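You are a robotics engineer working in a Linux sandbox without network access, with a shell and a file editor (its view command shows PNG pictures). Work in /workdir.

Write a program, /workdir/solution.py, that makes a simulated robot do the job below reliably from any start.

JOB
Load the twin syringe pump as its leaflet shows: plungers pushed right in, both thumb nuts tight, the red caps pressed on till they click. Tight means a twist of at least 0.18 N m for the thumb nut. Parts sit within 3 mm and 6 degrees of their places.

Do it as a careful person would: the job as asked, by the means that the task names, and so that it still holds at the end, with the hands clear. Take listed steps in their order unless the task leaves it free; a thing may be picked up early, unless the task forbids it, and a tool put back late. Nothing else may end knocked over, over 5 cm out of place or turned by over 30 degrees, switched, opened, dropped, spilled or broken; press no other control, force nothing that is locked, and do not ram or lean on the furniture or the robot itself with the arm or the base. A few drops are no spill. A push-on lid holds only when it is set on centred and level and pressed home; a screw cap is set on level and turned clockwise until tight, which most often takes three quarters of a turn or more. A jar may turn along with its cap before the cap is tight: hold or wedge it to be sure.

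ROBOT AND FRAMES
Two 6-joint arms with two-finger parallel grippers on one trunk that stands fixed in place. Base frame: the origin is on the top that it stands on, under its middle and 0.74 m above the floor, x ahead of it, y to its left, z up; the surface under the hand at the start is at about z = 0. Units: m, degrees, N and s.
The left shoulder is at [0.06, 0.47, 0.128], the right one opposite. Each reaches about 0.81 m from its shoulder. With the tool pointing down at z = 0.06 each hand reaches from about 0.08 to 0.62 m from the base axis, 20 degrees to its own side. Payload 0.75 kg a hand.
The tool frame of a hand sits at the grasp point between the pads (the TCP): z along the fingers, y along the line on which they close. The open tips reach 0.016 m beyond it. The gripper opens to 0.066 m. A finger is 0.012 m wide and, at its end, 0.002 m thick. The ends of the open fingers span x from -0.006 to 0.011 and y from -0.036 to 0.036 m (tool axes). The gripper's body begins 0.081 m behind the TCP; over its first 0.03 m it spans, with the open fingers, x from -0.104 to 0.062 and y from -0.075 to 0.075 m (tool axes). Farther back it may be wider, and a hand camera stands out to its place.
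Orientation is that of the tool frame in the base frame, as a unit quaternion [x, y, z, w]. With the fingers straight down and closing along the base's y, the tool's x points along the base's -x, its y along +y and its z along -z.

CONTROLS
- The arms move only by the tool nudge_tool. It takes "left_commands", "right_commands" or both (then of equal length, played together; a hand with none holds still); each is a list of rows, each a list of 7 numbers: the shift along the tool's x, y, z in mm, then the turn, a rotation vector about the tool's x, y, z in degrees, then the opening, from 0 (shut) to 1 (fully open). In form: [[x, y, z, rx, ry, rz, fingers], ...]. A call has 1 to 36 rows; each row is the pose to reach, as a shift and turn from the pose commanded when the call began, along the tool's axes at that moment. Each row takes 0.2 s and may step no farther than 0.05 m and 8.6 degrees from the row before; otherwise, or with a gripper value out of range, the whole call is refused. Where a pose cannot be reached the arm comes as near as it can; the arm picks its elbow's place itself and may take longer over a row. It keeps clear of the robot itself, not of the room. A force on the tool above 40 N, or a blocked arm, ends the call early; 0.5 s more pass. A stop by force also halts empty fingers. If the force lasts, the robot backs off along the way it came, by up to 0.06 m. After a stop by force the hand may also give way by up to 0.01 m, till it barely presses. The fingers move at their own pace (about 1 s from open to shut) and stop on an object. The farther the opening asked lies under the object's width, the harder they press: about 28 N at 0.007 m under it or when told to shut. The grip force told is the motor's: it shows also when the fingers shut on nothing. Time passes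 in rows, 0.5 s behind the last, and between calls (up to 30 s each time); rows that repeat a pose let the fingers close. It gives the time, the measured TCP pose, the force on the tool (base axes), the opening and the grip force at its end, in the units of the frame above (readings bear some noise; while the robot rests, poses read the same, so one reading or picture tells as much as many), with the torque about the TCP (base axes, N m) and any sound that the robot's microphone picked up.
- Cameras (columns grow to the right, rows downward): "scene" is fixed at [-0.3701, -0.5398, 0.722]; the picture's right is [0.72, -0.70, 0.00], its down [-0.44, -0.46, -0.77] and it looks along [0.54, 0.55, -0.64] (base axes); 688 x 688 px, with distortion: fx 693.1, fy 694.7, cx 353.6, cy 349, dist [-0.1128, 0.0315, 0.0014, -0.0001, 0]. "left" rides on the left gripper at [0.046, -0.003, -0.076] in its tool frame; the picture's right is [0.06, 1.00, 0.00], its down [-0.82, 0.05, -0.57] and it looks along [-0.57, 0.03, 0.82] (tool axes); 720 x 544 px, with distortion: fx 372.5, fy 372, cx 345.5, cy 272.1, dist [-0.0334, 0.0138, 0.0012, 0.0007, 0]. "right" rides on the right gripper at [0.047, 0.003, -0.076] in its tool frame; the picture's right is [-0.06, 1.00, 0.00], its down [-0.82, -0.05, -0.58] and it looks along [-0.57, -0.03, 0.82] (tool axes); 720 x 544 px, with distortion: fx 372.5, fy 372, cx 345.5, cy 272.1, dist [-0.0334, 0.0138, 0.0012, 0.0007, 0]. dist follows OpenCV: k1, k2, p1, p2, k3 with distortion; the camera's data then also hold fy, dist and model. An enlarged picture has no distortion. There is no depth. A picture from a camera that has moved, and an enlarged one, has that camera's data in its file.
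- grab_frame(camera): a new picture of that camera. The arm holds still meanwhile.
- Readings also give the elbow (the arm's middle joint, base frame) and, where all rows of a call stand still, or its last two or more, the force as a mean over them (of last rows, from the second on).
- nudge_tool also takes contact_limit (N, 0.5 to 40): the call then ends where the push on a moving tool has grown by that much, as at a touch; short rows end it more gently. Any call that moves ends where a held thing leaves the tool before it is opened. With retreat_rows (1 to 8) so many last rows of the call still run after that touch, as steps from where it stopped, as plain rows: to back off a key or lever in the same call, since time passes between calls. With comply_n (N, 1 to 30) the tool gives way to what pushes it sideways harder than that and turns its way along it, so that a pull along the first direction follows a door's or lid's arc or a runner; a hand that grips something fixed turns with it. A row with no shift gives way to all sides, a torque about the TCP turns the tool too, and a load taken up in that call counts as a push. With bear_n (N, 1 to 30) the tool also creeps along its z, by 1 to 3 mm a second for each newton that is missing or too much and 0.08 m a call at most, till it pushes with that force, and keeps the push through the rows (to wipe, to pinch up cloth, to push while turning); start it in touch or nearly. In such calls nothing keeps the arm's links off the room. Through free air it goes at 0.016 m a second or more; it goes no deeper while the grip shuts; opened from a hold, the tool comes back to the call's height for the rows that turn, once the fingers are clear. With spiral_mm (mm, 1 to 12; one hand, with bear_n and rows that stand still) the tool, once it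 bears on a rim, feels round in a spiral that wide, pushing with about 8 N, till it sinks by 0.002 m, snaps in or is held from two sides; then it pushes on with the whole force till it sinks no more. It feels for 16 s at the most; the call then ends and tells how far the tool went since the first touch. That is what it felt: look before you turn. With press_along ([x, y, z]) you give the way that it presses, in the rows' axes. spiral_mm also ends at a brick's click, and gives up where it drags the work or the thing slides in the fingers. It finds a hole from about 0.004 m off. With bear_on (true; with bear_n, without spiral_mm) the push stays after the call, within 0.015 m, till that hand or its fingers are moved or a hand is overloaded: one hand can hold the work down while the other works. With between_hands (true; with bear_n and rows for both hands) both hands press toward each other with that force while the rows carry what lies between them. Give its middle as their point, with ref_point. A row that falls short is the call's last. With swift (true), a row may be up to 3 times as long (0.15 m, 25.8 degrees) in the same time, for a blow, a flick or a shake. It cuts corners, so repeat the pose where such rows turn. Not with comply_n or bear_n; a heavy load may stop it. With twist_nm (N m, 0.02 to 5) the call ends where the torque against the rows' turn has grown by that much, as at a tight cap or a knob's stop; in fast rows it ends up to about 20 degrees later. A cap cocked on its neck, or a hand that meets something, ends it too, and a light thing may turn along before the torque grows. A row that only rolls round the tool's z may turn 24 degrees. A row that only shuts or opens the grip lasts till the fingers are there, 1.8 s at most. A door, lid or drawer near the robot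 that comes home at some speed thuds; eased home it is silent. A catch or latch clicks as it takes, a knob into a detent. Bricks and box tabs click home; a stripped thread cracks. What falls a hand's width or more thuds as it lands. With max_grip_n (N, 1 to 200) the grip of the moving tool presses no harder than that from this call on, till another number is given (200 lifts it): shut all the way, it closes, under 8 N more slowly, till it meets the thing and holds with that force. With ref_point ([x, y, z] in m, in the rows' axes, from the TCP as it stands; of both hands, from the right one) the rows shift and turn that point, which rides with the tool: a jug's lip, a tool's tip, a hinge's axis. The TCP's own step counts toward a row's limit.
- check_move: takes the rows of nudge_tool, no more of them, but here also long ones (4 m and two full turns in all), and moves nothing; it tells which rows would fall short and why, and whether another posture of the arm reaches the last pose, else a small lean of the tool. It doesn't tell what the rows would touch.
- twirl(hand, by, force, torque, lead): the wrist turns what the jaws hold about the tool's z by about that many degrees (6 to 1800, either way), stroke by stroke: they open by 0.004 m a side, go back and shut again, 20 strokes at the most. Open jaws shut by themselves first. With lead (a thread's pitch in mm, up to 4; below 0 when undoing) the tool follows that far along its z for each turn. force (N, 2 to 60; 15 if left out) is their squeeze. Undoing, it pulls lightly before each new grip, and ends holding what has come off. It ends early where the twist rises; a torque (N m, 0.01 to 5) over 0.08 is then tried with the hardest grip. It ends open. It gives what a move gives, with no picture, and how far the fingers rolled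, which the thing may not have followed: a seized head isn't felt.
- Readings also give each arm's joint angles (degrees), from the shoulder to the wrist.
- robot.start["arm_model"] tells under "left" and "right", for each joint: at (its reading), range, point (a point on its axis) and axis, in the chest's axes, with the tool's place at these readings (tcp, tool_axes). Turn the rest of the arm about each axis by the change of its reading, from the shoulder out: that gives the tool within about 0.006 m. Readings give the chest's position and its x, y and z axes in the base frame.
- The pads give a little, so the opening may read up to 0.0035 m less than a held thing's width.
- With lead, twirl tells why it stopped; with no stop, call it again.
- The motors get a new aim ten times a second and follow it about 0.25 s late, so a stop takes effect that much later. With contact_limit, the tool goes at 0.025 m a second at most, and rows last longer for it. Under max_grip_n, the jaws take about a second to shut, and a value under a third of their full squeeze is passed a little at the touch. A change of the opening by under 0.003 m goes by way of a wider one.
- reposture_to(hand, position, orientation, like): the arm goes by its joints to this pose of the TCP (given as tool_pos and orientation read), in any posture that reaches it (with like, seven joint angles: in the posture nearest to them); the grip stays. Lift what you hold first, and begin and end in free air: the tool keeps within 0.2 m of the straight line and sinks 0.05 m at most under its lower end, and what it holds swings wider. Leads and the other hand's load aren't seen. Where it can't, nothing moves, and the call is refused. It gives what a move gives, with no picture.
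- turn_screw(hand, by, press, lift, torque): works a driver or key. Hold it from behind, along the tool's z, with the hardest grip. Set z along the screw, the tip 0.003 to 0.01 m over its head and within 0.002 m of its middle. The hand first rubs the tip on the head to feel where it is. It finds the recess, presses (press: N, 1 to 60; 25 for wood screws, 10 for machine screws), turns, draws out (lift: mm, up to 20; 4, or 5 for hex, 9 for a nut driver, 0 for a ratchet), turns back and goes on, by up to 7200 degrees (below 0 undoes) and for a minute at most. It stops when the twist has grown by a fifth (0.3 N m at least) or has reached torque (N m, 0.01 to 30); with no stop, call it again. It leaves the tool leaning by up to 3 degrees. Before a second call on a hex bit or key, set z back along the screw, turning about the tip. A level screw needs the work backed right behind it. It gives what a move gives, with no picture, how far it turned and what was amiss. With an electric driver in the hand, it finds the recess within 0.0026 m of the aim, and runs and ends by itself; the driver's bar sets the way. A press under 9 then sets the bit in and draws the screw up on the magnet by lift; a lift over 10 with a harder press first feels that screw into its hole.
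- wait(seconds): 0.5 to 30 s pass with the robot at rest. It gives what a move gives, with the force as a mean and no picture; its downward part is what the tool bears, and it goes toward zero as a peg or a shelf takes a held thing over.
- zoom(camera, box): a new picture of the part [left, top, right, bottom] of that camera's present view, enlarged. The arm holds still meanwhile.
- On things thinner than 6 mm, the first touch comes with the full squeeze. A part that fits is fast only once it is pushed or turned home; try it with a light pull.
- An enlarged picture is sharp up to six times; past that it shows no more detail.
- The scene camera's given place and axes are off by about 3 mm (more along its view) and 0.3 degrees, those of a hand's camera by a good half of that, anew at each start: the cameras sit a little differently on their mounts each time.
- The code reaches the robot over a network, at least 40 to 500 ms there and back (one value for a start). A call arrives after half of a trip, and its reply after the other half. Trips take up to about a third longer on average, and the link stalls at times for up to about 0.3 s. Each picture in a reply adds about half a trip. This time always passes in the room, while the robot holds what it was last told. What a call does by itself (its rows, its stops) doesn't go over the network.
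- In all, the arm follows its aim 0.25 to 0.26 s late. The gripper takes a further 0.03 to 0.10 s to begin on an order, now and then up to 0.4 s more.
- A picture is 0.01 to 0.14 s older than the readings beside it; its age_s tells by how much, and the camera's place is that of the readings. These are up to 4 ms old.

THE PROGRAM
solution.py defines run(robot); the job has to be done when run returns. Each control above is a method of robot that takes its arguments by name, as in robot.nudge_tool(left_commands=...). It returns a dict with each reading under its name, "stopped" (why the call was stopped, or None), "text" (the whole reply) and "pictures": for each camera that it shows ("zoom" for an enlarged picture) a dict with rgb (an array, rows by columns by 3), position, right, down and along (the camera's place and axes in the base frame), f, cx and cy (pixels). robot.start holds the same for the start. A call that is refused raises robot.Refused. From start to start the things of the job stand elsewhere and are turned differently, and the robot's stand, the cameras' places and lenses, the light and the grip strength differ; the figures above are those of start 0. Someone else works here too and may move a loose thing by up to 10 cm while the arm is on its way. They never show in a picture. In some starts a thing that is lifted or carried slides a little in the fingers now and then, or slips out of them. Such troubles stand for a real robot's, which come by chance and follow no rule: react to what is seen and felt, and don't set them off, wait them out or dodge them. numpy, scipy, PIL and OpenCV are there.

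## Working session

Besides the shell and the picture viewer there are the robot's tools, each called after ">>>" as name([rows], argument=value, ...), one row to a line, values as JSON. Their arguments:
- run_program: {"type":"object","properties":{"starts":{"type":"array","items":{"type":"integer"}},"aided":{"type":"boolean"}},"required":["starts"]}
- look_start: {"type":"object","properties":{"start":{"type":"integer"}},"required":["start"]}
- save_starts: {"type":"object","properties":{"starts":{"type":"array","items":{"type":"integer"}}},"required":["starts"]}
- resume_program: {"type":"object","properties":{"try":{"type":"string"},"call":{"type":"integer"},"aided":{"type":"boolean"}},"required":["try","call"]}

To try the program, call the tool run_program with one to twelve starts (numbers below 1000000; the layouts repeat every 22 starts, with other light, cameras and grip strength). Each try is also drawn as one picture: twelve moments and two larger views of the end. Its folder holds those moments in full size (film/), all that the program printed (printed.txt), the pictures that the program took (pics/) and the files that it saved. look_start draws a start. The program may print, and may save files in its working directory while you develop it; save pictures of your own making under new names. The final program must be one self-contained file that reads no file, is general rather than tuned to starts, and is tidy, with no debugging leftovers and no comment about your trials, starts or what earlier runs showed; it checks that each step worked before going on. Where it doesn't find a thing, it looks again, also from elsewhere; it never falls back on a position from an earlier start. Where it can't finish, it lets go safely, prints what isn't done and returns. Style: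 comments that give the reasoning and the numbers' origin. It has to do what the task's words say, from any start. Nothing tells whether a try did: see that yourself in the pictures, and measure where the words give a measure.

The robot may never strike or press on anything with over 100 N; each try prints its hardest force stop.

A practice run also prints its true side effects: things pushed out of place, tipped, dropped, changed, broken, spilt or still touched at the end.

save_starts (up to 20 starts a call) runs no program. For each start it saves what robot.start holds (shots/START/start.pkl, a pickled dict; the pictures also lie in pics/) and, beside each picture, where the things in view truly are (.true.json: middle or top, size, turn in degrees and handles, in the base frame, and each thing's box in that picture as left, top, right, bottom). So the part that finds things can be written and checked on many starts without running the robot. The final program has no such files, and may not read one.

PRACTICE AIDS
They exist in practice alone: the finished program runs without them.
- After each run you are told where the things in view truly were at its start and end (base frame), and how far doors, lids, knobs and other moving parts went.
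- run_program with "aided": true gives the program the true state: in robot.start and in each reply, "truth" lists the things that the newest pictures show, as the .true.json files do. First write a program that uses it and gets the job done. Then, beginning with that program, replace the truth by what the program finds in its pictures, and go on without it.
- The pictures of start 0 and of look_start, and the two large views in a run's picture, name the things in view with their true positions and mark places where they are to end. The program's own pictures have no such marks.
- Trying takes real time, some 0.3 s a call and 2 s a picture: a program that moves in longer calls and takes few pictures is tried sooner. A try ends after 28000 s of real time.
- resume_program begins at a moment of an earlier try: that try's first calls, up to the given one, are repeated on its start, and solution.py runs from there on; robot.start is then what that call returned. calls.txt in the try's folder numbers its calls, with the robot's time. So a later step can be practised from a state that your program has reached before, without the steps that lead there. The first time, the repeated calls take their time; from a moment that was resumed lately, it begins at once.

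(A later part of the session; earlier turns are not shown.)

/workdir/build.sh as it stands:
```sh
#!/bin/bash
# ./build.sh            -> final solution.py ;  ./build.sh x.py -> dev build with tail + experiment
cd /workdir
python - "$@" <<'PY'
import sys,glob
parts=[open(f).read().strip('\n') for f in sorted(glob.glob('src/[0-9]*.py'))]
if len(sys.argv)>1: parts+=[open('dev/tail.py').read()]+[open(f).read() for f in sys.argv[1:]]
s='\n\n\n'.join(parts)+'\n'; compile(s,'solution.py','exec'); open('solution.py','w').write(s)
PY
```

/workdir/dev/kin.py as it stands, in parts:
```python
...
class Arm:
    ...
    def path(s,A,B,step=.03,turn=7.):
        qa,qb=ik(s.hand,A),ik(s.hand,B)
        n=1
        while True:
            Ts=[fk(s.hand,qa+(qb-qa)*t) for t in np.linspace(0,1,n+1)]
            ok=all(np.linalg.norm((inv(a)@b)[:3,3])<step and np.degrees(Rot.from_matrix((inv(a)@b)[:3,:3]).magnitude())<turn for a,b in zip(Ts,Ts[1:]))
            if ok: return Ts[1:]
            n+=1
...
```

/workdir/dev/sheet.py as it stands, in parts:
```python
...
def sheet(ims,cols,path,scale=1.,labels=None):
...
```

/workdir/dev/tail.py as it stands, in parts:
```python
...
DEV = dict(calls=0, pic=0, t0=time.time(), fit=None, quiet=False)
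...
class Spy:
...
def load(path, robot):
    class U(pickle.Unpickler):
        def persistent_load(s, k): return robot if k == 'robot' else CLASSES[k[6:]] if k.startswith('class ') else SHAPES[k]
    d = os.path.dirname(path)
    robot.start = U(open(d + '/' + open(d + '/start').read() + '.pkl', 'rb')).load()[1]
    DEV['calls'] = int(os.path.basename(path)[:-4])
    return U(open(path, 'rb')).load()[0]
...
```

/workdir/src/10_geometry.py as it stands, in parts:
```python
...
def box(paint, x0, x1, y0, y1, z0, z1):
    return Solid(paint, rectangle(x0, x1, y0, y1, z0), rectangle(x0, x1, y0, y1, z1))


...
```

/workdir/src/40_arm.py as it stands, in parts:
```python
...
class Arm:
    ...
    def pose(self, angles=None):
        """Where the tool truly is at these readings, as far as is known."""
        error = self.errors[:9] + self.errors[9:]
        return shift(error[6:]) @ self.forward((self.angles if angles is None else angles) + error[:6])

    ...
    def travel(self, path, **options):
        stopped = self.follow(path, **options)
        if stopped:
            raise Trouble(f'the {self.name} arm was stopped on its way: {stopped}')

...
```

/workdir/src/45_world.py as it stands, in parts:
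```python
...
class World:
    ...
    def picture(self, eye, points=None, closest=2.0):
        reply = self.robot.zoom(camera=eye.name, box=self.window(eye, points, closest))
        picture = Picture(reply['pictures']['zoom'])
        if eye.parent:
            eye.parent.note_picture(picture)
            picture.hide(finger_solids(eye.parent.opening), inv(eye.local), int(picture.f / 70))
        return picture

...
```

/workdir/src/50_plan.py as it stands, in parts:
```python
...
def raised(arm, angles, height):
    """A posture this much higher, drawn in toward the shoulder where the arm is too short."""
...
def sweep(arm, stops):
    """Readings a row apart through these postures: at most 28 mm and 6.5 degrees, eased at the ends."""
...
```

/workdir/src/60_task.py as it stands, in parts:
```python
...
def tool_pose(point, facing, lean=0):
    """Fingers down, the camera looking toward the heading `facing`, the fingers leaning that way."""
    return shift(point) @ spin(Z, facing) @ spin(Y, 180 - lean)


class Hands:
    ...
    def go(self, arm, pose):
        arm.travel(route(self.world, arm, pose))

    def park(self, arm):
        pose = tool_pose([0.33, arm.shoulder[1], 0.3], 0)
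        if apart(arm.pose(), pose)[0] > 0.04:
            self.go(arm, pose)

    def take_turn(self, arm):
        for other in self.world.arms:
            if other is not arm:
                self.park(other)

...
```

View /tmp/a.png

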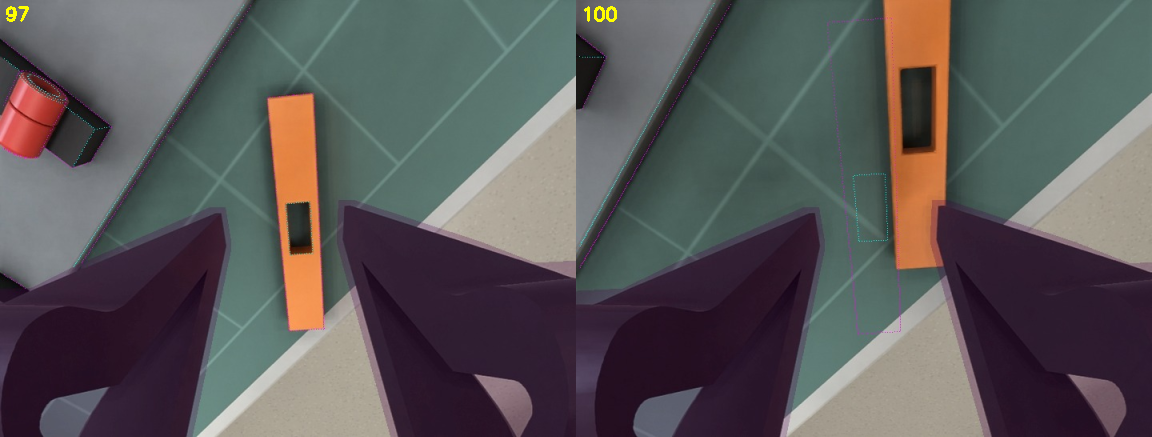

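```bash
cd /workdir && python - <<'E'
import json,glob,pickle,numpy as np
np.set_printoptions(precision=3,suppress=True)
for s in range(11):
    t=json.load(open(f'shots/{s}/pics/000_scene.true.json'))['things']
    st=pickle.load(open(f'shots/{s}/start.pkl','rb'))
    print(s,[(x['name'],x['centre'],x['size'],x['yaw']) for x in t if 'leaf' in x['name']], np.array(st['pictures']['scene']['position']), st['left_tool_pos'], st['right_tool_pos'])
names=set()
for f in glob.glob('shots/*/pics/*.true.json'):
    for x in json.load(open(f))['things']: names.add(x['name'])
print(names)
E
grep -h -i leaf shots/*/pics/*.true.json | head -c 0; python - <<'E'
import json,glob
for f in sorted(glob.glob('/workdir/shots/*/pics/*.true.json')):
    for x in json.load(open(f))['things']:
        if x['size'][2]>0.2: print(f[15:],x)
E
```

```text
0 [] [-0.37  -0.54   0.722] [0.3956, 0.4721, 0.2686] [0.3916, -0.3806, 0.2753]
1 [] [-0.089 -0.057  1.137] [0.3951, 0.4712, 0.2021] [0.3947, -0.469, 0.2021]
2 [] [-0.092 -0.078  1.063] [0.2998, 0.471, 0.3248] [0.2663, -0.234, 0.3296]
3 [] [-0.252 -0.245  1.414] [0.3962, 0.469, 0.2782] [0.2631, -0.3819, 0.2849]
4 [] [-0.272 -0.621  0.833] [0.3948, 0.4682, 0.202] [0.3945, -0.4687, 0.2021]
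5 [('syringe pump leaflet', [0.467, 0.109, 0.133], [0.42, 0.193, 0.265], -90.0)] [-0.237 -0.168  1.332] [0.3246, 0.1394, 0.2339] [0.3037, -0.1798, 0.2347]
6 [] [-0.505 -0.769  1.013] [0.3945, 0.4693, 0.2018] [0.2614, -0.3276, 0.3635]
7 [('syringe pump leaflet', [0.436, 0.156, 0.133], [0.42, 0.193, 0.265], -90.0)] [-0.095 -0.23   1.013] [0.288, 0.006, 0.2328] [0.3794, -0.3944, 0.295]
8 [] [-0.144 -0.089  1.125] [0.3959, 0.4687, 0.2685] [0.3984, -0.4427, 0.2758]
9 [] [-0.233 -0.308  1.385] [0.3963, 0.4689, 0.2908] [0.3638, -0.4021, 0.296]
10 [] [-0.295 -0.494  0.841] [0.3944, 0.4691, 0.2022] [0.2931, -0.4123, 0.3342]
{'parts board', 'syringe barrel', 'tip cap', 'red collection tube', 'blue collection tube', 'vacuum gauge', 'syringe pump leaflet', 'green collection tube', 'clamp bar', 'pusher yoke', 'thumb nut', 'syringe pump', 'yellow collection tube', 'extraction cartridge', 'plunger'}
5/pics/000_left.true.json {'name': 'syringe pump leaflet', 'centre': [0.467, 0.109, 0.133], 'size': [0.42, 0.193, 0.265], 'yaw': -90.0, 'tilt': 0, 'foot_top_z': [0.0, 0.265], 'box': [-30, 122, 585, 558]}
5/pics/000_right.true.json {'name': 'syringe pump leaflet', 'centre': [0.467, 0.109, 0.133], 'size': [0.42, 0.193, 0.265], 'yaw': -90.0, 'tilt': 0, 'foot_top_z': [0.0, 0.265], 'box': [425, 168, 723, 559]}
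5/pics/000_scene.true.json {'name': 'syringe pump leaflet', 'centre': [0.467, 0.109, 0.133], 'size': [0.42, 0.193, 0.265], 'yaw': -90.0, 'tilt': 0, 'foot_top_z': [0.0, 0.265], 'box': [229, 28, 503, 267]}
7/pics/000_left.true.json {'name': 'syringe pump leaflet', 'centre': [0.436, 0.156, 0.133], 'size': [0.42, 0.193, 0.265], 'yaw': -90.0, 'tilt': 0, 'foot_top_z': [0.0, 0.265], 'box': [186, 164, 723, 559]}
7/pics/000_right.true.json {'name': 'syringe pump leaflet', 'centre': [0.436, 0.156, 0.133], 'size': [0.42, 0.193, 0.265], 'yaw': -90.0, 'tilt': 0, 'foot_top_z': [0.0, 0.265], 'box': [683, 127, 721, 220]}
7/pics/000_scene.true.json {'name': 'syringe pump leaflet', 'centre': [0.436, 0.156, 0.133], 'size': [0.42, 0.193, 0.265], 'yaw': -90.0, 'tilt': 0, 'foot_top_z': [0.0, 0.265], 'box': [179, 71, 408, 298]}
```

```bash
cd /workdir && python - <<'E'
import re
p='src/60_task.py'; s=open(p).read()
s=s.replace("pose = tool_pose([0.33, arm.shoulder[1], 0.3], 0)","pose = tool_pose([0.33, arm.shoulder[1], 0.33], 0)")
open(p,'w').write(s)
E
cat > dev/x4.py <<'E'
def run(robot):
    truth=robot.start['truth']; robot=Spy(robot); job=Hands(robot); w=job.world; out=[]
    def snap(eye,pts=None,closest=6):
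        p=w.picture(eye,pts,closest); r=DEV['last']
        out.append(dict(eye=eye.name,shot={k:v for k,v in r['pictures']['zoom'].items() if k!='rgb'},png=cv2.imencode('.jpg',p.rgb[...,::-1],[cv2.IMWRITE_JPEG_QUALITY,98,cv2.IMWRITE_JPEG_SAMPLING_FACTOR,cv2.IMWRITE_JPEG_SAMPLING_FACTOR_444])[1],truth=r.get('truth'),opening=eye.parent.opening if eye.parent else None))
    for a in w.arms:
        a.travel(sweep(a,[a.angles,raised(a,a.angles,max(0.33-a.pose()[2,3],0.01))]))
    for a in w.arms: job.park(a); snap(a.eye)
    snap(w.scene,box('mat',-50,560,-450,400,0,100).corners)
    snap(w.scene,box('mat',-50,400,-450,0,0,30).corners)
    for a,p,f,l in ((w.right,(0.14,-0.42,0.26),90,-10),(w.right,(0.25,-0.42,0.2),90,-10),(w.right,(0.1,-0.25,0.2),0,-20),(w.right,(0.2,-0.2,0.15),180,0),(w.left,(0.16,0.33,0.28),-90,-10)):
        job.take_turn(a); job.go(a,tool_pose(p,f,l)); snap(a.eye)
    pickle.dump(dict(truth=truth,pics=out),open('survey.pkl','wb'))
E
./build.sh dev/x4.py
```

```text
(no output)
```

>>> run_program(starts=[0,1,2,3,4,5,6,7,8,9,10], aided=true)

```text
start 0: the program ran to its end; ended at 41 s after 21 calls; force stops 0; side effects: none; picture: runs/014_start0/film.png
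truly, at the start (base frame, m): syringe pump middle [0.18, 0.12, 0.056], turned -90.0 degrees; syringe barrel middle [0.08, -0.114, 0.029], turned -95.0 degrees; plunger middle [0.185, -0.116, 0.029], turned -94.0 degrees; syringe barrel middle [0.13, -0.113, 0.029], turned -93.0 degrees; plunger middle [0.235, -0.116, 0.029], turned -78.0 degrees; clamp bar middle [-0.011, -0.247, 0.005], turned -135.0 degrees; pusher yoke middle [0.332, -0.216, 0.017], turned 94.0 degrees; tip cap middle [0.08, -0.225, 0.029], turned 0.0 degrees; thumb nut middle [0.161, -0.234, 0.017], turned -99.0 degrees; tip cap middle [0.125, -0.225, 0.029], turned 0.0 degrees; thumb nut middle [0.256, -0.271, 0.017], turned 79.0 degrees; green collection tube middle [0.399, -0.552, 0.043], turned -90.0 degrees; red collection tube middle [0.355, -0.552, 0.043], turned -90.0 degrees; vacuum gauge middle [0.449, -0.552, 0.03], turned -90.0 degrees; blue collection tube middle [0.311, -0.552, 0.043], turned -90.0 degrees; extraction cartridge middle [0.399, -0.6, 0.043], turned -90.0 degrees
truly, at the end (base frame, m): syringe pump middle [0.18, 0.12, 0.056], turned -90.0 degrees; syringe barrel middle [0.08, -0.114, 0.029], turned -95.0 degrees; plunger middle [0.185, -0.116, 0.029], turned -94.0 degrees; syringe barrel middle [0.13, -0.113, 0.029], turned -93.0 degrees; plunger middle [0.235, -0.116, 0.029], turned -78.0 degrees; clamp bar middle [-0.011, -0.247, 0.005], turned -135.0 degrees; pusher yoke middle [0.332, -0.216, 0.017], turned 94.0 degrees; tip cap middle [0.08, -0.225, 0.029], turned 0.0 degrees; thumb nut middle [0.161, -0.234, 0.017], turned -99.0 degrees; tip cap middle [0.125, -0.225, 0.029], turned 0.0 degrees; thumb nut middle [0.256, -0.271, 0.017], turned 79.0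 degrees; blue collection tube middle [0.311, -0.552, 0.043], turned -90.0 degrees; red collection tube middle [0.355, -0.552, 0.043], turned -90.0 degrees; extraction cartridge middle [0.313, -0.599, 0.043], turned -90.0 degrees; yellow collection tube middle [0.267, -0.552, 0.043], turned -90.0 degrees; extraction cartridge middle [0.355, -0.598, 0.043], turned -90.0 degrees

start 1: the program ran to its end; ended at 50 s after 21 calls; force stops 0; side effects: none; picture: runs/014_start1/film.png
truly, at the start (base frame, m): syringe pump middle [0.18, 0.12, 0.056], turned -90.0 degrees; syringe barrel middle [0.08, -0.114, 0.029], turned -96.0 degrees; plunger middle [0.185, -0.117, 0.029], turned -102.0 degrees; syringe barrel middle [0.13, -0.114, 0.029], turned -94.0 degrees; plunger middle [0.235, -0.117, 0.029], turned -87.0 degrees; clamp bar middle [0.065, -0.335, 0.015], turned 134.0 degrees; pusher yoke middle [0.221, -0.421, 0.017], turned 69.0 degrees; tip cap middle [0.08, -0.225, 0.029], turned 0.0 degrees; thumb nut middle [0.168, -0.226, 0.017], turned -76.0 degrees; tip cap middle [0.125, -0.225, 0.029], turned 0.0 degrees; thumb nut middle [0.326, -0.27, 0.007], turned 10.0 degrees; green collection tube middle [0.399, -0.552, 0.043], turned -90.0 degrees; red collection tube middle [0.355, -0.552, 0.043], turned -90.0 degrees; vacuum gauge middle [0.449, -0.552, 0.03], turned -90.0 degrees; extraction cartridge middle [0.399, -0.6, 0.043], turned -90.0 degrees; blue collection tube middle [0.311, -0.552, 0.043], turned -90.0 degrees
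truly, at the end (base frame, m): syringe pump middle [0.18, 0.12, 0.056], turned -90.0 degrees; syringe barrel middle [0.08, -0.114, 0.029], turned -96.0 degrees; plunger middle [0.185, -0.117, 0.029], turned -102.0 degrees; syringe barrel middle [0.13, -0.114, 0.029], turned -94.0 degrees; plunger middle [0.235, -0.117, 0.029], turned -87.0 degrees; clamp bar middle [0.065, -0.335, 0.015], turned 134.0 degrees; pusher yoke middle [0.221, -0.421, 0.017], turned 69.0 degrees; tip cap middle [0.08, -0.225, 0.029], turned 0.0 degrees; thumb nut middle [0.168, -0.226, 0.017], turned -76.0 degrees; tip cap middle [0.125, -0.225, 0.029], turned 0.0 degrees; thumb nut middle [0.326, -0.27, 0.007], turned 10.0 degrees; blue collection tube middle [0.311, -0.552, 0.043], turned -90.0 degrees; red collection tube middle [0.355, -0.552, 0.043], turned -90.0 degrees; yellow collection tube middle [0.267, -0.552, 0.043], turned -90.0 degrees; extraction cartridge middle [0.313, -0.599, 0.043], turned -90.0 degrees; extraction cartridge middle [0.355, -0.598, 0.043], turned -90.0 degrees

start 2: the program ran to its end; ended at 39 s after 20 calls; force stops 0; side effects: none; picture: runs/014_start2/film.png
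truly, at the start (base frame, m): syringe pump middle [0.18, 0.12, 0.056], turned -90.0 degrees; syringe barrel middle [0.112, -0.102, 0.029], turned -97.0 degrees; plunger middle [0.217, -0.108, 0.029], turned -101.0 degrees; syringe barrel middle [0.162, -0.104, 0.029], turned -95.0 degrees; plunger middle [0.267, -0.11, 0.029], turned -79.0 degrees; clamp bar middle [0.012, -0.29, 0.005], turned -138.0 degrees; pusher yoke middle [0.345, -0.249, 0.017], turned 30.0 degrees; tip cap middle [0.108, -0.213, 0.029], turned -2.0 degrees; thumb nut middle [0.213, -0.217, 0.017], turned 88.0 degrees; tip cap middle [0.153, -0.215, 0.029], turned -2.0 degrees; thumb nut middle [0.314, -0.159, 0.007], turned -81.0 degrees; parts board middle [0.189, -0.196, 0.013], turned -92.0 degrees; yellow collection tube middle [0.267, -0.552, 0.043], turned -90.0 degrees; blue collection tube middle [0.311, -0.552, 0.043], turned -90.0 degrees; red collection tube middle [0.355, -0.552, 0.043], turned -90.0 degrees
truly, at the end (base frame, m): syringe pump middle [0.18, 0.12, 0.056], turned -90.0 degrees; syringe barrel middle [0.112, -0.102, 0.029], turned -97.0 degrees; plunger middle [0.217, -0.108, 0.029], turned -101.0 degrees; syringe barrel middle [0.162, -0.104, 0.029], turned -95.0 degrees; plunger middle [0.267, -0.11, 0.029], turned -79.0 degrees; clamp bar middle [0.012, -0.29, 0.005], turned -138.0 degrees; pusher yoke middle [0.345, -0.249, 0.017], turned 30.0 degrees; tip cap middle [0.108, -0.213, 0.029], turned -2.0 degrees; thumb nut middle [0.213, -0.217, 0.017], turned 88.0 degrees; tip cap middle [0.153, -0.215, 0.029], turned -2.0 degrees; thumb nut middle [0.314, -0.159, 0.007], turned -81.0 degrees; blue collection tube middle [0.311, -0.552, 0.043], turned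 -90.0 degrees; red collection tube middle [0.355, -0.552, 0.043], turned -90.0 degrees; extraction cartridge middle [0.313, -0.599, 0.043], turned -90.0 degrees; extraction cartridge middle [0.355, -0.598, 0.043], turned -90.0 degrees; yellow collection tube middle [0.267, -0.552, 0.043], turned -90.0 degrees

start 3: the program ran to its end; ended at 46 s after 21 calls; force stops 0; side effects: none; picture: runs/014_start3/film.png
truly, at the start (base frame, m): syringe pump middle [0.18, 0.12, 0.056], turned -90.0 degrees; syringe barrel middle [0.084, -0.107, 0.029], turned -94.0 degrees; plunger middle [0.189, -0.109, 0.029], turned -89.0 degrees; syringe barrel middle [0.134, -0.107, 0.029], turned -92.0 degrees; plunger middle [0.239, -0.109, 0.029], turned -70.0 degrees; clamp bar middle [0.096, -0.285, 0.015], turned -57.0 degrees; pusher yoke middle [0.238, -0.377, 0.025], turned -126.0 degrees; tip cap middle [0.084, -0.218, 0.029], turned 0.0 degrees; thumb nut middle [0.189, -0.218, 0.017], turned 90.0 degrees; tip cap middle [0.129, -0.218, 0.029], turned 0.0 degrees; thumb nut middle [0.269, -0.239, 0.017], turned -164.0 degrees; yellow collection tube middle [0.267, -0.552, 0.043], turned -90.0 degrees; blue collection tube middle [0.311, -0.552, 0.043], turned -90.0 degrees; red collection tube middle [0.355, -0.552, 0.043], turned -90.0 degrees; extraction cartridge middle [0.269, -0.599, 0.043], turned -90.0 degrees; extraction cartridge middle [0.313, -0.599, 0.043], turned -90.0 degrees
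truly, at the end (base frame, m): syringe pump middle [0.18, 0.12, 0.056], turned -90.0 degrees; syringe barrel middle [0.084, -0.107, 0.029], turned -94.0 degrees; plunger middle [0.189, -0.109, 0.029], turned -89.0 degrees; syringe barrel middle [0.134, -0.107, 0.029], turned -92.0 degrees; plunger middle [0.239, -0.109, 0.029], turned -70.0 degrees; clamp bar middle [0.096, -0.285, 0.015], turned -57.0 degrees; pusher yoke middle [0.238, -0.377, 0.025], turned -126.0 degrees; tip cap middle [0.084, -0.218, 0.029], turned 0.0 degrees; thumb nut middle [0.189, -0.218, 0.017], turned 90.0 degrees; tip cap middle [0.129, -0.218, 0.029], turned 0.0 degrees; thumb nut middle [0.269, -0.239, 0.017], turned -164.0 degrees; blue collection tube middle [0.311, -0.552, 0.043], turned -90.0 degrees; red collection tube middle [0.355, -0.552, 0.043], turned -90.0 degrees; extraction cartridge middle [0.313, -0.599, 0.043], turned -90.0 degrees; extraction cartridge middle [0.355, -0.598, 0.043], turned -90.0 degrees; yellow collection tube middle [0.267, -0.552, 0.043], turned -90.0 degrees

start 4: the program ran to its end; ended at 41 s after 21 calls; force stops 0; side effects: none; picture: runs/014_start4/film.png
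truly, at the start (base frame, m): syringe pump middle [0.18, 0.12, 0.056], turned -90.0 degrees; syringe barrel middle [0.08, -0.114, 0.029], turned -95.0 degrees; plunger middle [0.185, -0.117, 0.029], turned -107.0 degrees; syringe barrel middle [0.13, -0.114, 0.029], turned -94.0 degrees; plunger middle [0.235, -0.117, 0.029], turned -89.0 degrees; clamp bar middle [0.012, -0.285, 0.01], turned 122.0 degrees; pusher yoke middle [0.145, -0.325, 0.027], turned 165.0 degrees; tip cap middle [0.08, -0.225, 0.029], turned 0.0 degrees; thumb nut middle [0.185, -0.225, 0.017], turned 90.0 degrees; tip cap middle [0.125, -0.225, 0.029], turned 0.0 degrees; green collection tube middle [0.399, -0.552, 0.043], turned -90.0 degrees; red collection tube middle [0.355, -0.552, 0.043], turned -90.0 degrees; vacuum gauge middle [0.449, -0.552, 0.03], turned -90.0 degrees; extraction cartridge middle [0.399, -0.6, 0.043], turned -90.0 degrees; blue collection tube middle [0.311, -0.552, 0.043], turned -90.0 degrees; extraction cartridge middle [0.355, -0.598, 0.043], turned -90.0 degrees
truly, at the end (base frame, m): syringe pump middle [0.18, 0.12, 0.056], turned -90.0 degrees; syringe barrel middle [0.08, -0.114, 0.029], turned -95.0 degrees; plunger middle [0.185, -0.117, 0.029], turned -107.0 degrees; syringe barrel middle [0.13, -0.114, 0.029], turned -94.0 degrees; plunger middle [0.235, -0.117, 0.029], turned -89.0 degrees; clamp bar middle [0.012, -0.285, 0.01], turned 122.0 degrees; pusher yoke middle [0.145, -0.325, 0.027], turned 165.0 degrees; tip cap middle [0.08, -0.225, 0.029], turned 0.0 degrees; thumb nut middle [0.185, -0.225, 0.017], turned 90.0 degrees; tip cap middle [0.125, -0.225, 0.029], turned 0.0 degrees; thumb nut middle [0.316, -0.311, 0.007], turned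 150.0 degrees; blue collection tube middle [0.311, -0.552, 0.043], turned -90.0 degrees; red collection tube middle [0.355, -0.552, 0.043], turned -90.0 degrees; extraction cartridge middle [0.313, -0.599, 0.043], turned -90.0 degrees; yellow collection tube middle [0.267, -0.552, 0.043], turned -90.0 degrees; extraction cartridge middle [0.355, -0.598, 0.043], turned -90.0 degrees

start 5: the program ran to its end; ended at 54 s after 21 calls; force stops 0; side effects: none; picture: runs/014_start5/film.png
truly, at the start (base frame, m): syringe pump middle [0.18, 0.22, 0.056], turned -90.0 degrees; syringe barrel middle [0.09, -0.001, 0.029], turned -96.0 degrees; plunger middle [0.195, -0.005, 0.029], turned -102.0 degrees; syringe barrel middle [0.14, -0.001, 0.029], turned -94.0 degrees; plunger middle [0.245, -0.005, 0.029], turned -86.0 degrees; clamp bar middle [0.086, -0.185, 0.015], turned -47.0 degrees; pusher yoke middle [0.214, -0.33, 0.017], turned 66.0 degrees; tip cap middle [0.089, -0.113, 0.029], turned 0.0 degrees; thumb nut middle [0.194, -0.113, 0.017], turned 90.0 degrees; tip cap middle [0.134, -0.113, 0.029], turned 0.0 degrees; thumb nut middle [0.331, -0.102, 0.007], turned -61.0 degrees; syringe pump leaflet middle [0.467, 0.109, 0.133], turned -90.0 degrees; parts board middle [0.169, -0.093, 0.013], turned -90.0 degrees; blue collection tube middle [0.311, -0.452, 0.043], turned -90.0 degrees; red collection tube middle [0.355, -0.452, 0.043], turned -90.0 degrees; green collection tube middle [0.399, -0.452, 0.043], turned -90.0 degrees
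truly, at the end (base frame, m): syringe pump middle [0.18, 0.22, 0.056], turned -90.0 degrees; syringe barrel middle [0.09, -0.001, 0.029], turned -96.0 degrees; plunger middle [0.195, -0.005, 0.029], turned -102.0 degrees; syringe barrel middle [0.14, -0.001, 0.029], turned -94.0 degrees; plunger middle [0.245, -0.005, 0.029], turned -86.0 degrees; clamp bar middle [0.086, -0.185, 0.015], turned -47.0 degrees; pusher yoke middle [0.214, -0.33, 0.017], turned 66.0 degrees; tip cap middle [0.089, -0.113, 0.029], turned 0.0 degrees; thumb nut middle [0.194, -0.113, 0.017], turned 90.0 degrees; tip cap middle [0.134, -0.113, 0.029], turned 0.0 degrees; thumb nut middle [0.331, -0.102, 0.007], turned -61.0 degrees; extraction cartridge middle [0.313, -0.499, 0.043], turned -90.0 degrees; extraction cartridge middle [0.355, -0.498, 0.043], turned -90.0 degrees; extraction cartridge middle [0.269, -0.499, 0.043], turned -90.0 degrees; extraction cartridge middle [0.399, -0.5, 0.043], turned -90.0 degrees; blue collection tube middle [0.311, -0.452, 0.043], turned -90.0 degrees

start 6: the program ran to its end; ended at 50 s after 21 calls; force stops 0; side effects: none; picture: runs/014_start6/film.png
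truly, at the start (base frame, m): syringe pump middle [0.18, 0.12, 0.056], turned -90.0 degrees; syringe barrel middle [0.089, -0.131, 0.029], turned -92.0 degrees; plunger middle [0.194, -0.13, 0.029], turned -81.0 degrees; syringe barrel middle [0.139, -0.129, 0.029], turned -91.0 degrees; plunger middle [0.244, -0.129, 0.029], turned -65.0 degrees; clamp bar middle [-0.01, -0.182, 0.005], turned -76.0 degrees; pusher yoke middle [0.249, -0.395, 0.025], turned 51.0 degrees; tip cap middle [0.092, -0.242, 0.029], turned 2.0 degrees; thumb nut middle [0.189, -0.228, 0.017], turned 13.0 degrees; tip cap middle [0.137, -0.241, 0.029], turned 2.0 degrees; thumb nut middle [0.297, -0.178, 0.007], turned 17.0 degrees; parts board middle [0.171, -0.22, 0.013], turned -88.0 degrees; yellow collection tube middle [0.267, -0.552, 0.043], turned -90.0 degrees; blue collection tube middle [0.311, -0.552, 0.043], turned -90.0 degrees; red collection tube middle [0.355, -0.552, 0.043], turned -90.0 degrees; extraction cartridge middle [0.269, -0.599, 0.043], turned -90.0 degrees
truly, at the end (base frame, m): syringe pump middle [0.18, 0.12, 0.056], turned -90.0 degrees; syringe barrel middle [0.089, -0.131, 0.029], turned -92.0 degrees; plunger middle [0.194, -0.13, 0.029], turned -81.0 degrees; syringe barrel middle [0.139, -0.129, 0.029], turned -91.0 degrees; plunger middle [0.244, -0.129, 0.029], turned -65.0 degrees; clamp bar middle [-0.01, -0.182, 0.005], turned -76.0 degrees; pusher yoke middle [0.249, -0.395, 0.025], turned 51.0 degrees; tip cap middle [0.092, -0.242, 0.029], turned 2.0 degrees; thumb nut middle [0.189, -0.228, 0.017], turned 13.0 degrees; tip cap middle [0.137, -0.241, 0.029], turned 2.0 degrees; thumb nut middle [0.297, -0.178, 0.007], turned 17.0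 degrees; blue collection tube middle [0.311, -0.552, 0.043], turned -90.0 degrees; red collection tube middle [0.355, -0.552, 0.043], turned -90.0 degrees; extraction cartridge middle [0.313, -0.599, 0.043], turned -90.0 degrees; extraction cartridge middle [0.355, -0.598, 0.043], turned -90.0 degrees; yellow collection tube middle [0.267, -0.552, 0.043], turned -90.0 degrees

start 7: the program ran to its end; ended at 44 s after 21 calls; force stops 0; side effects: none; picture: runs/014_start7/film.png
truly, at the start (base frame, m): syringe pump middle [0.18, 0.12, 0.056], turned -90.0 degrees; syringe barrel middle [0.08, -0.114, 0.029], turned -95.0 degrees; plunger middle [0.185, -0.117, 0.029], turned -94.0 degrees; syringe barrel middle [0.13, -0.114, 0.029], turned -93.0 degrees; plunger middle [0.235, -0.117, 0.029], turned -77.0 degrees; clamp bar middle [-0.01, -0.246, 0.005], turned -59.0 degrees; pusher yoke middle [0.33, -0.188, 0.017], turned 88.0 degrees; tip cap middle [0.08, -0.225, 0.029], turned 0.0 degrees; thumb nut middle [0.185, -0.225, 0.017], turned 90.0 degrees; tip cap middle [0.125, -0.225, 0.029], turned 0.0 degrees; thumb nut middle [0.259, -0.26, 0.017], turned 108.0 degrees; syringe pump leaflet middle [0.436, 0.156, 0.133], turned -90.0 degrees; green collection tube middle [0.399, -0.552, 0.043], turned -90.0 degrees; red collection tube middle [0.355, -0.552, 0.043], turned -90.0 degrees; vacuum gauge middle [0.449, -0.552, 0.03], turned -90.0 degrees; blue collection tube middle [0.311, -0.552, 0.043], turned -90.0 degrees
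truly, at the end (base frame, m): syringe pump middle [0.18, 0.12, 0.056], turned -90.0 degrees; syringe barrel middle [0.08, -0.114, 0.029], turned -95.0 degrees; plunger middle [0.185, -0.117, 0.029], turned -94.0 degrees; syringe barrel middle [0.13, -0.114, 0.029], turned -93.0 degrees; plunger middle [0.235, -0.117, 0.029], turned -77.0 degrees; clamp bar middle [-0.01, -0.246, 0.005], turned -59.0 degrees; pusher yoke middle [0.33, -0.188, 0.017], turned 88.0 degrees; tip cap middle [0.08, -0.225, 0.029], turned 0.0 degrees; thumb nut middle [0.185, -0.225, 0.017], turned 90.0 degrees; tip cap middle [0.125, -0.225, 0.029], turned 0.0 degrees; thumb nut middle [0.259, -0.26, 0.017], turned 108.0 degrees; blue collection tube middle [0.311, -0.552, 0.043], turned -90.0 degrees; red collection tube middle [0.355, -0.552, 0.043], turned -90.0 degrees; extraction cartridge middle [0.313, -0.599, 0.043], turned -90.0 degrees; extraction cartridge middle [0.355, -0.598, 0.043], turned -90.0 degrees; yellow collection tube middle [0.267, -0.552, 0.043], turned -90.0 degrees

start 8: the program ran to its end; ended at 47 s after 21 calls; force stops 0; side effects: none; picture: runs/014_start8/film.png
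truly, at the start (base frame, m): syringe pump middle [0.18, 0.12, 0.056], turned -90.0 degrees; syringe barrel middle [0.08, -0.114, 0.029], turned -94.0 degrees; plunger middle [0.185, -0.117, 0.029], turned -93.0 degrees; syringe barrel middle [0.13, -0.114, 0.029], turned -93.0 degrees; plunger middle [0.235, -0.116, 0.029], turned -75.0 degrees; clamp bar middle [0.097, -0.34, 0.015], turned 96.0 degrees; pusher yoke middle [0.24, -0.417, 0.022], turned 179.0 degrees; tip cap middle [0.08, -0.225, 0.029], turned 0.0 degrees; thumb nut middle [0.167, -0.217, 0.017], turned -65.0 degrees; tip cap middle [0.125, -0.225, 0.029], turned 0.0 degrees; thumb nut middle [0.28, -0.325, 0.009], turned 28.0 degrees; green collection tube middle [0.399, -0.552, 0.043], turned -90.0 degrees; red collection tube middle [0.355, -0.552, 0.043], turned -90.0 degrees; vacuum gauge middle [0.449, -0.552, 0.03], turned -90.0 degrees; extraction cartridge middle [0.399, -0.6, 0.043], turned -90.0 degrees; blue collection tube middle [0.311, -0.552, 0.043], turned -90.0 degrees
truly, at the end (base frame, m): syringe pump middle [0.18, 0.12, 0.056], turned -90.0 degrees; syringe barrel middle [0.08, -0.114, 0.029], turned -94.0 degrees; plunger middle [0.185, -0.117, 0.029], turned -93.0 degrees; syringe barrel middle [0.13, -0.114, 0.029], turned -93.0 degrees; plunger middle [0.235, -0.116, 0.029], turned -75.0 degrees; clamp bar middle [0.097, -0.34, 0.015], turned 96.0 degrees; pusher yoke middle [0.24, -0.417, 0.022], turned 179.0 degrees; tip cap middle [0.08, -0.225, 0.029], turned 0.0 degrees; thumb nut middle [0.167, -0.217, 0.017], turned -65.0 degrees; tip cap middle [0.125, -0.225, 0.029], turned 0.0 degrees; thumb nut middle [0.28, -0.325, 0.009], turned 28.0 degrees; blue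 collection tube middle [0.311, -0.552, 0.043], turned -90.0 degrees; red collection tube middle [0.355, -0.552, 0.043], turned -90.0 degrees; extraction cartridge middle [0.313, -0.599, 0.043], turned -90.0 degrees; extraction cartridge middle [0.355, -0.598, 0.043], turned -90.0 degrees; yellow collection tube middle [0.267, -0.552, 0.043], turned -90.0 degrees

start 9: the program ran to its end; ended at 39 s after 21 calls; force stops 0; side effects: none; picture: runs/014_start9/film.png
truly, at the start (base frame, m): syringe pump middle [0.18, 0.12, 0.056], turned -90.0 degrees; syringe barrel middle [0.08, -0.114, 0.029], turned -94.0 degrees; plunger middle [0.185, -0.116, 0.029], turned -86.0 degrees; syringe barrel middle [0.13, -0.113, 0.029], turned -93.0 degrees; plunger middle [0.235, -0.116, 0.029], turned -65.0 degrees; clamp bar middle [-0.017, -0.298, 0.005], turned 170.0 degrees; pusher yoke middle [0.297, -0.217, 0.022], turned -8.0 degrees; tip cap middle [0.08, -0.225, 0.029], turned 0.0 degrees; thumb nut middle [0.185, -0.225, 0.017], turned 90.0 degrees; tip cap middle [0.125, -0.225, 0.029], turned 0.0 degrees; thumb nut middle [0.313, -0.307, 0.007], turned -123.0 degrees; red collection tube middle [0.355, -0.552, 0.043], turned -90.0 degrees; green collection tube middle [0.399, -0.552, 0.043], turned -90.0 degrees; blue collection tube middle [0.311, -0.552, 0.043], turned -90.0 degrees; vacuum gauge middle [0.449, -0.552, 0.03], turned -90.0 degrees; extraction cartridge middle [0.355, -0.598, 0.043], turned -90.0 degrees
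truly, at the end (base frame, m): syringe pump middle [0.18, 0.12, 0.056], turned -90.0 degrees; syringe barrel middle [0.08, -0.114, 0.029], turned -94.0 degrees; plunger middle [0.185, -0.116, 0.029], turned -86.0 degrees; syringe barrel middle [0.13, -0.113, 0.029], turned -93.0 degrees; plunger middle [0.235, -0.116, 0.029], turned -65.0 degrees; clamp bar middle [-0.017, -0.298, 0.005], turned 170.0 degrees; pusher yoke middle [0.297, -0.217, 0.022], turned -8.0 degrees; tip cap middle [0.08, -0.225, 0.029], turned 0.0 degrees; thumb nut middle [0.185, -0.225, 0.017], turned 90.0 degrees; tip cap middle [0.125, -0.225, 0.029], turned 0.0 degrees; thumb nut middle [0.313, -0.307, 0.007], turned -123.0 degrees; blue collection tube middle [0.311, -0.552, 0.043], turned -90.0 degrees; red collection tube middle [0.355, -0.552, 0.043], turned -90.0 degrees; extraction cartridge middle [0.313, -0.599, 0.043], turned -90.0 degrees; yellow collection tube middle [0.267, -0.552, 0.043], turned -90.0 degrees; extraction cartridge middle [0.355, -0.598, 0.043], turned -90.0 degrees

start 10: the program ran to its end; ended at 41 s after 21 calls; force stops 0; side effects: none; picture: runs/014_start10/film.png
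truly, at the start (base frame, m): syringe pump middle [0.18, 0.12, 0.056], turned -90.0 degrees; syringe barrel middle [0.08, -0.114, 0.029], turned -94.0 degrees; plunger middle [0.185, -0.116, 0.029], turned -83.0 degrees; syringe barrel middle [0.13, -0.113, 0.029], turned -93.0 degrees; plunger middle [0.235, -0.116, 0.029], turned -71.0 degrees; clamp bar middle [0.085, -0.292, 0.015], turned 85.0 degrees; pusher yoke middle [0.232, -0.339, 0.027], turned -38.0 degrees; tip cap middle [0.08, -0.225, 0.029], turned 0.0 degrees; thumb nut middle [0.185, -0.225, 0.017], turned 90.0 degrees; tip cap middle [0.125, -0.225, 0.029], turned 0.0 degrees; thumb nut middle [0.308, -0.246, 0.007], turned -35.0 degrees; blue collection tube middle [0.311, -0.552, 0.043], turned -90.0 degrees; yellow collection tube middle [0.267, -0.552, 0.043], turned -90.0 degrees; red collection tube middle [0.355, -0.552, 0.043], turned -90.0 degrees; extraction cartridge middle [0.313, -0.599, 0.043], turned -90.0 degrees; extraction cartridge middle [0.269, -0.599, 0.043], turned -90.0 degrees
truly, at the end (base frame, m): syringe pump middle [0.18, 0.12, 0.056], turned -90.0 degrees; syringe barrel middle [0.08, -0.114, 0.029], turned -94.0 degrees; plunger middle [0.185, -0.116, 0.029], turned -83.0 degrees; syringe barrel middle [0.13, -0.113, 0.029], turned -93.0 degrees; plunger middle [0.235, -0.116, 0.029], turned -71.0 degrees; clamp bar middle [0.085, -0.292, 0.015], turned 85.0 degrees; pusher yoke middle [0.232, -0.339, 0.027], turned -38.0 degrees; tip cap middle [0.08, -0.225, 0.029], turned 0.0 degrees; thumb nut middle [0.185, -0.225, 0.017], turned 90.0 degrees; tip cap middle [0.125, -0.225, 0.029], turned 0.0 degrees; thumb nut middle [0.308, -0.246, 0.007], turned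 -35.0 degrees; blue collection tube middle [0.311, -0.552, 0.043], turned -90.0 degrees; red collection tube middle [0.355, -0.552, 0.043], turned -90.0 degrees; extraction cartridge middle [0.313, -0.599, 0.043], turned -90.0 degrees; extraction cartridge middle [0.355, -0.598, 0.043], turned -90.0 degrees; yellow collection tube middle [0.267, -0.552, 0.043], turned -90.0 degrees
```

```bash
cd /workdir && cat > dev/sv.py <<'E'
import pickle,cv2,numpy as np
def survey(s):
    d=pickle.load(open(f'/workdir/runs/014_start{s}/survey.pkl','rb'))
    for p in d['pics']: p['shot']['rgb']=cv2.imdecode(p['png'],1)[...,::-1].copy()
    return d
E
python - <<'E'
import sys; sys.path.insert(0,'dev')
from sv import *; from sheet import sheet
sheet([survey(s)['pics'][2]['shot']['rgb'] for s in (0,1,3,5,6,10)],3,'/tmp/a.png',0.8,[0,1,3,5,6,10])
sheet([survey(s)['pics'][k]['shot']['rgb'] for s,k in ((1,4),(1,5),(8,6),(4,7),(5,8),(5,1))],3,'/tmp/b.png',0.75,[1,1,8,4,5,5])
E
```

```text
(no output)
```

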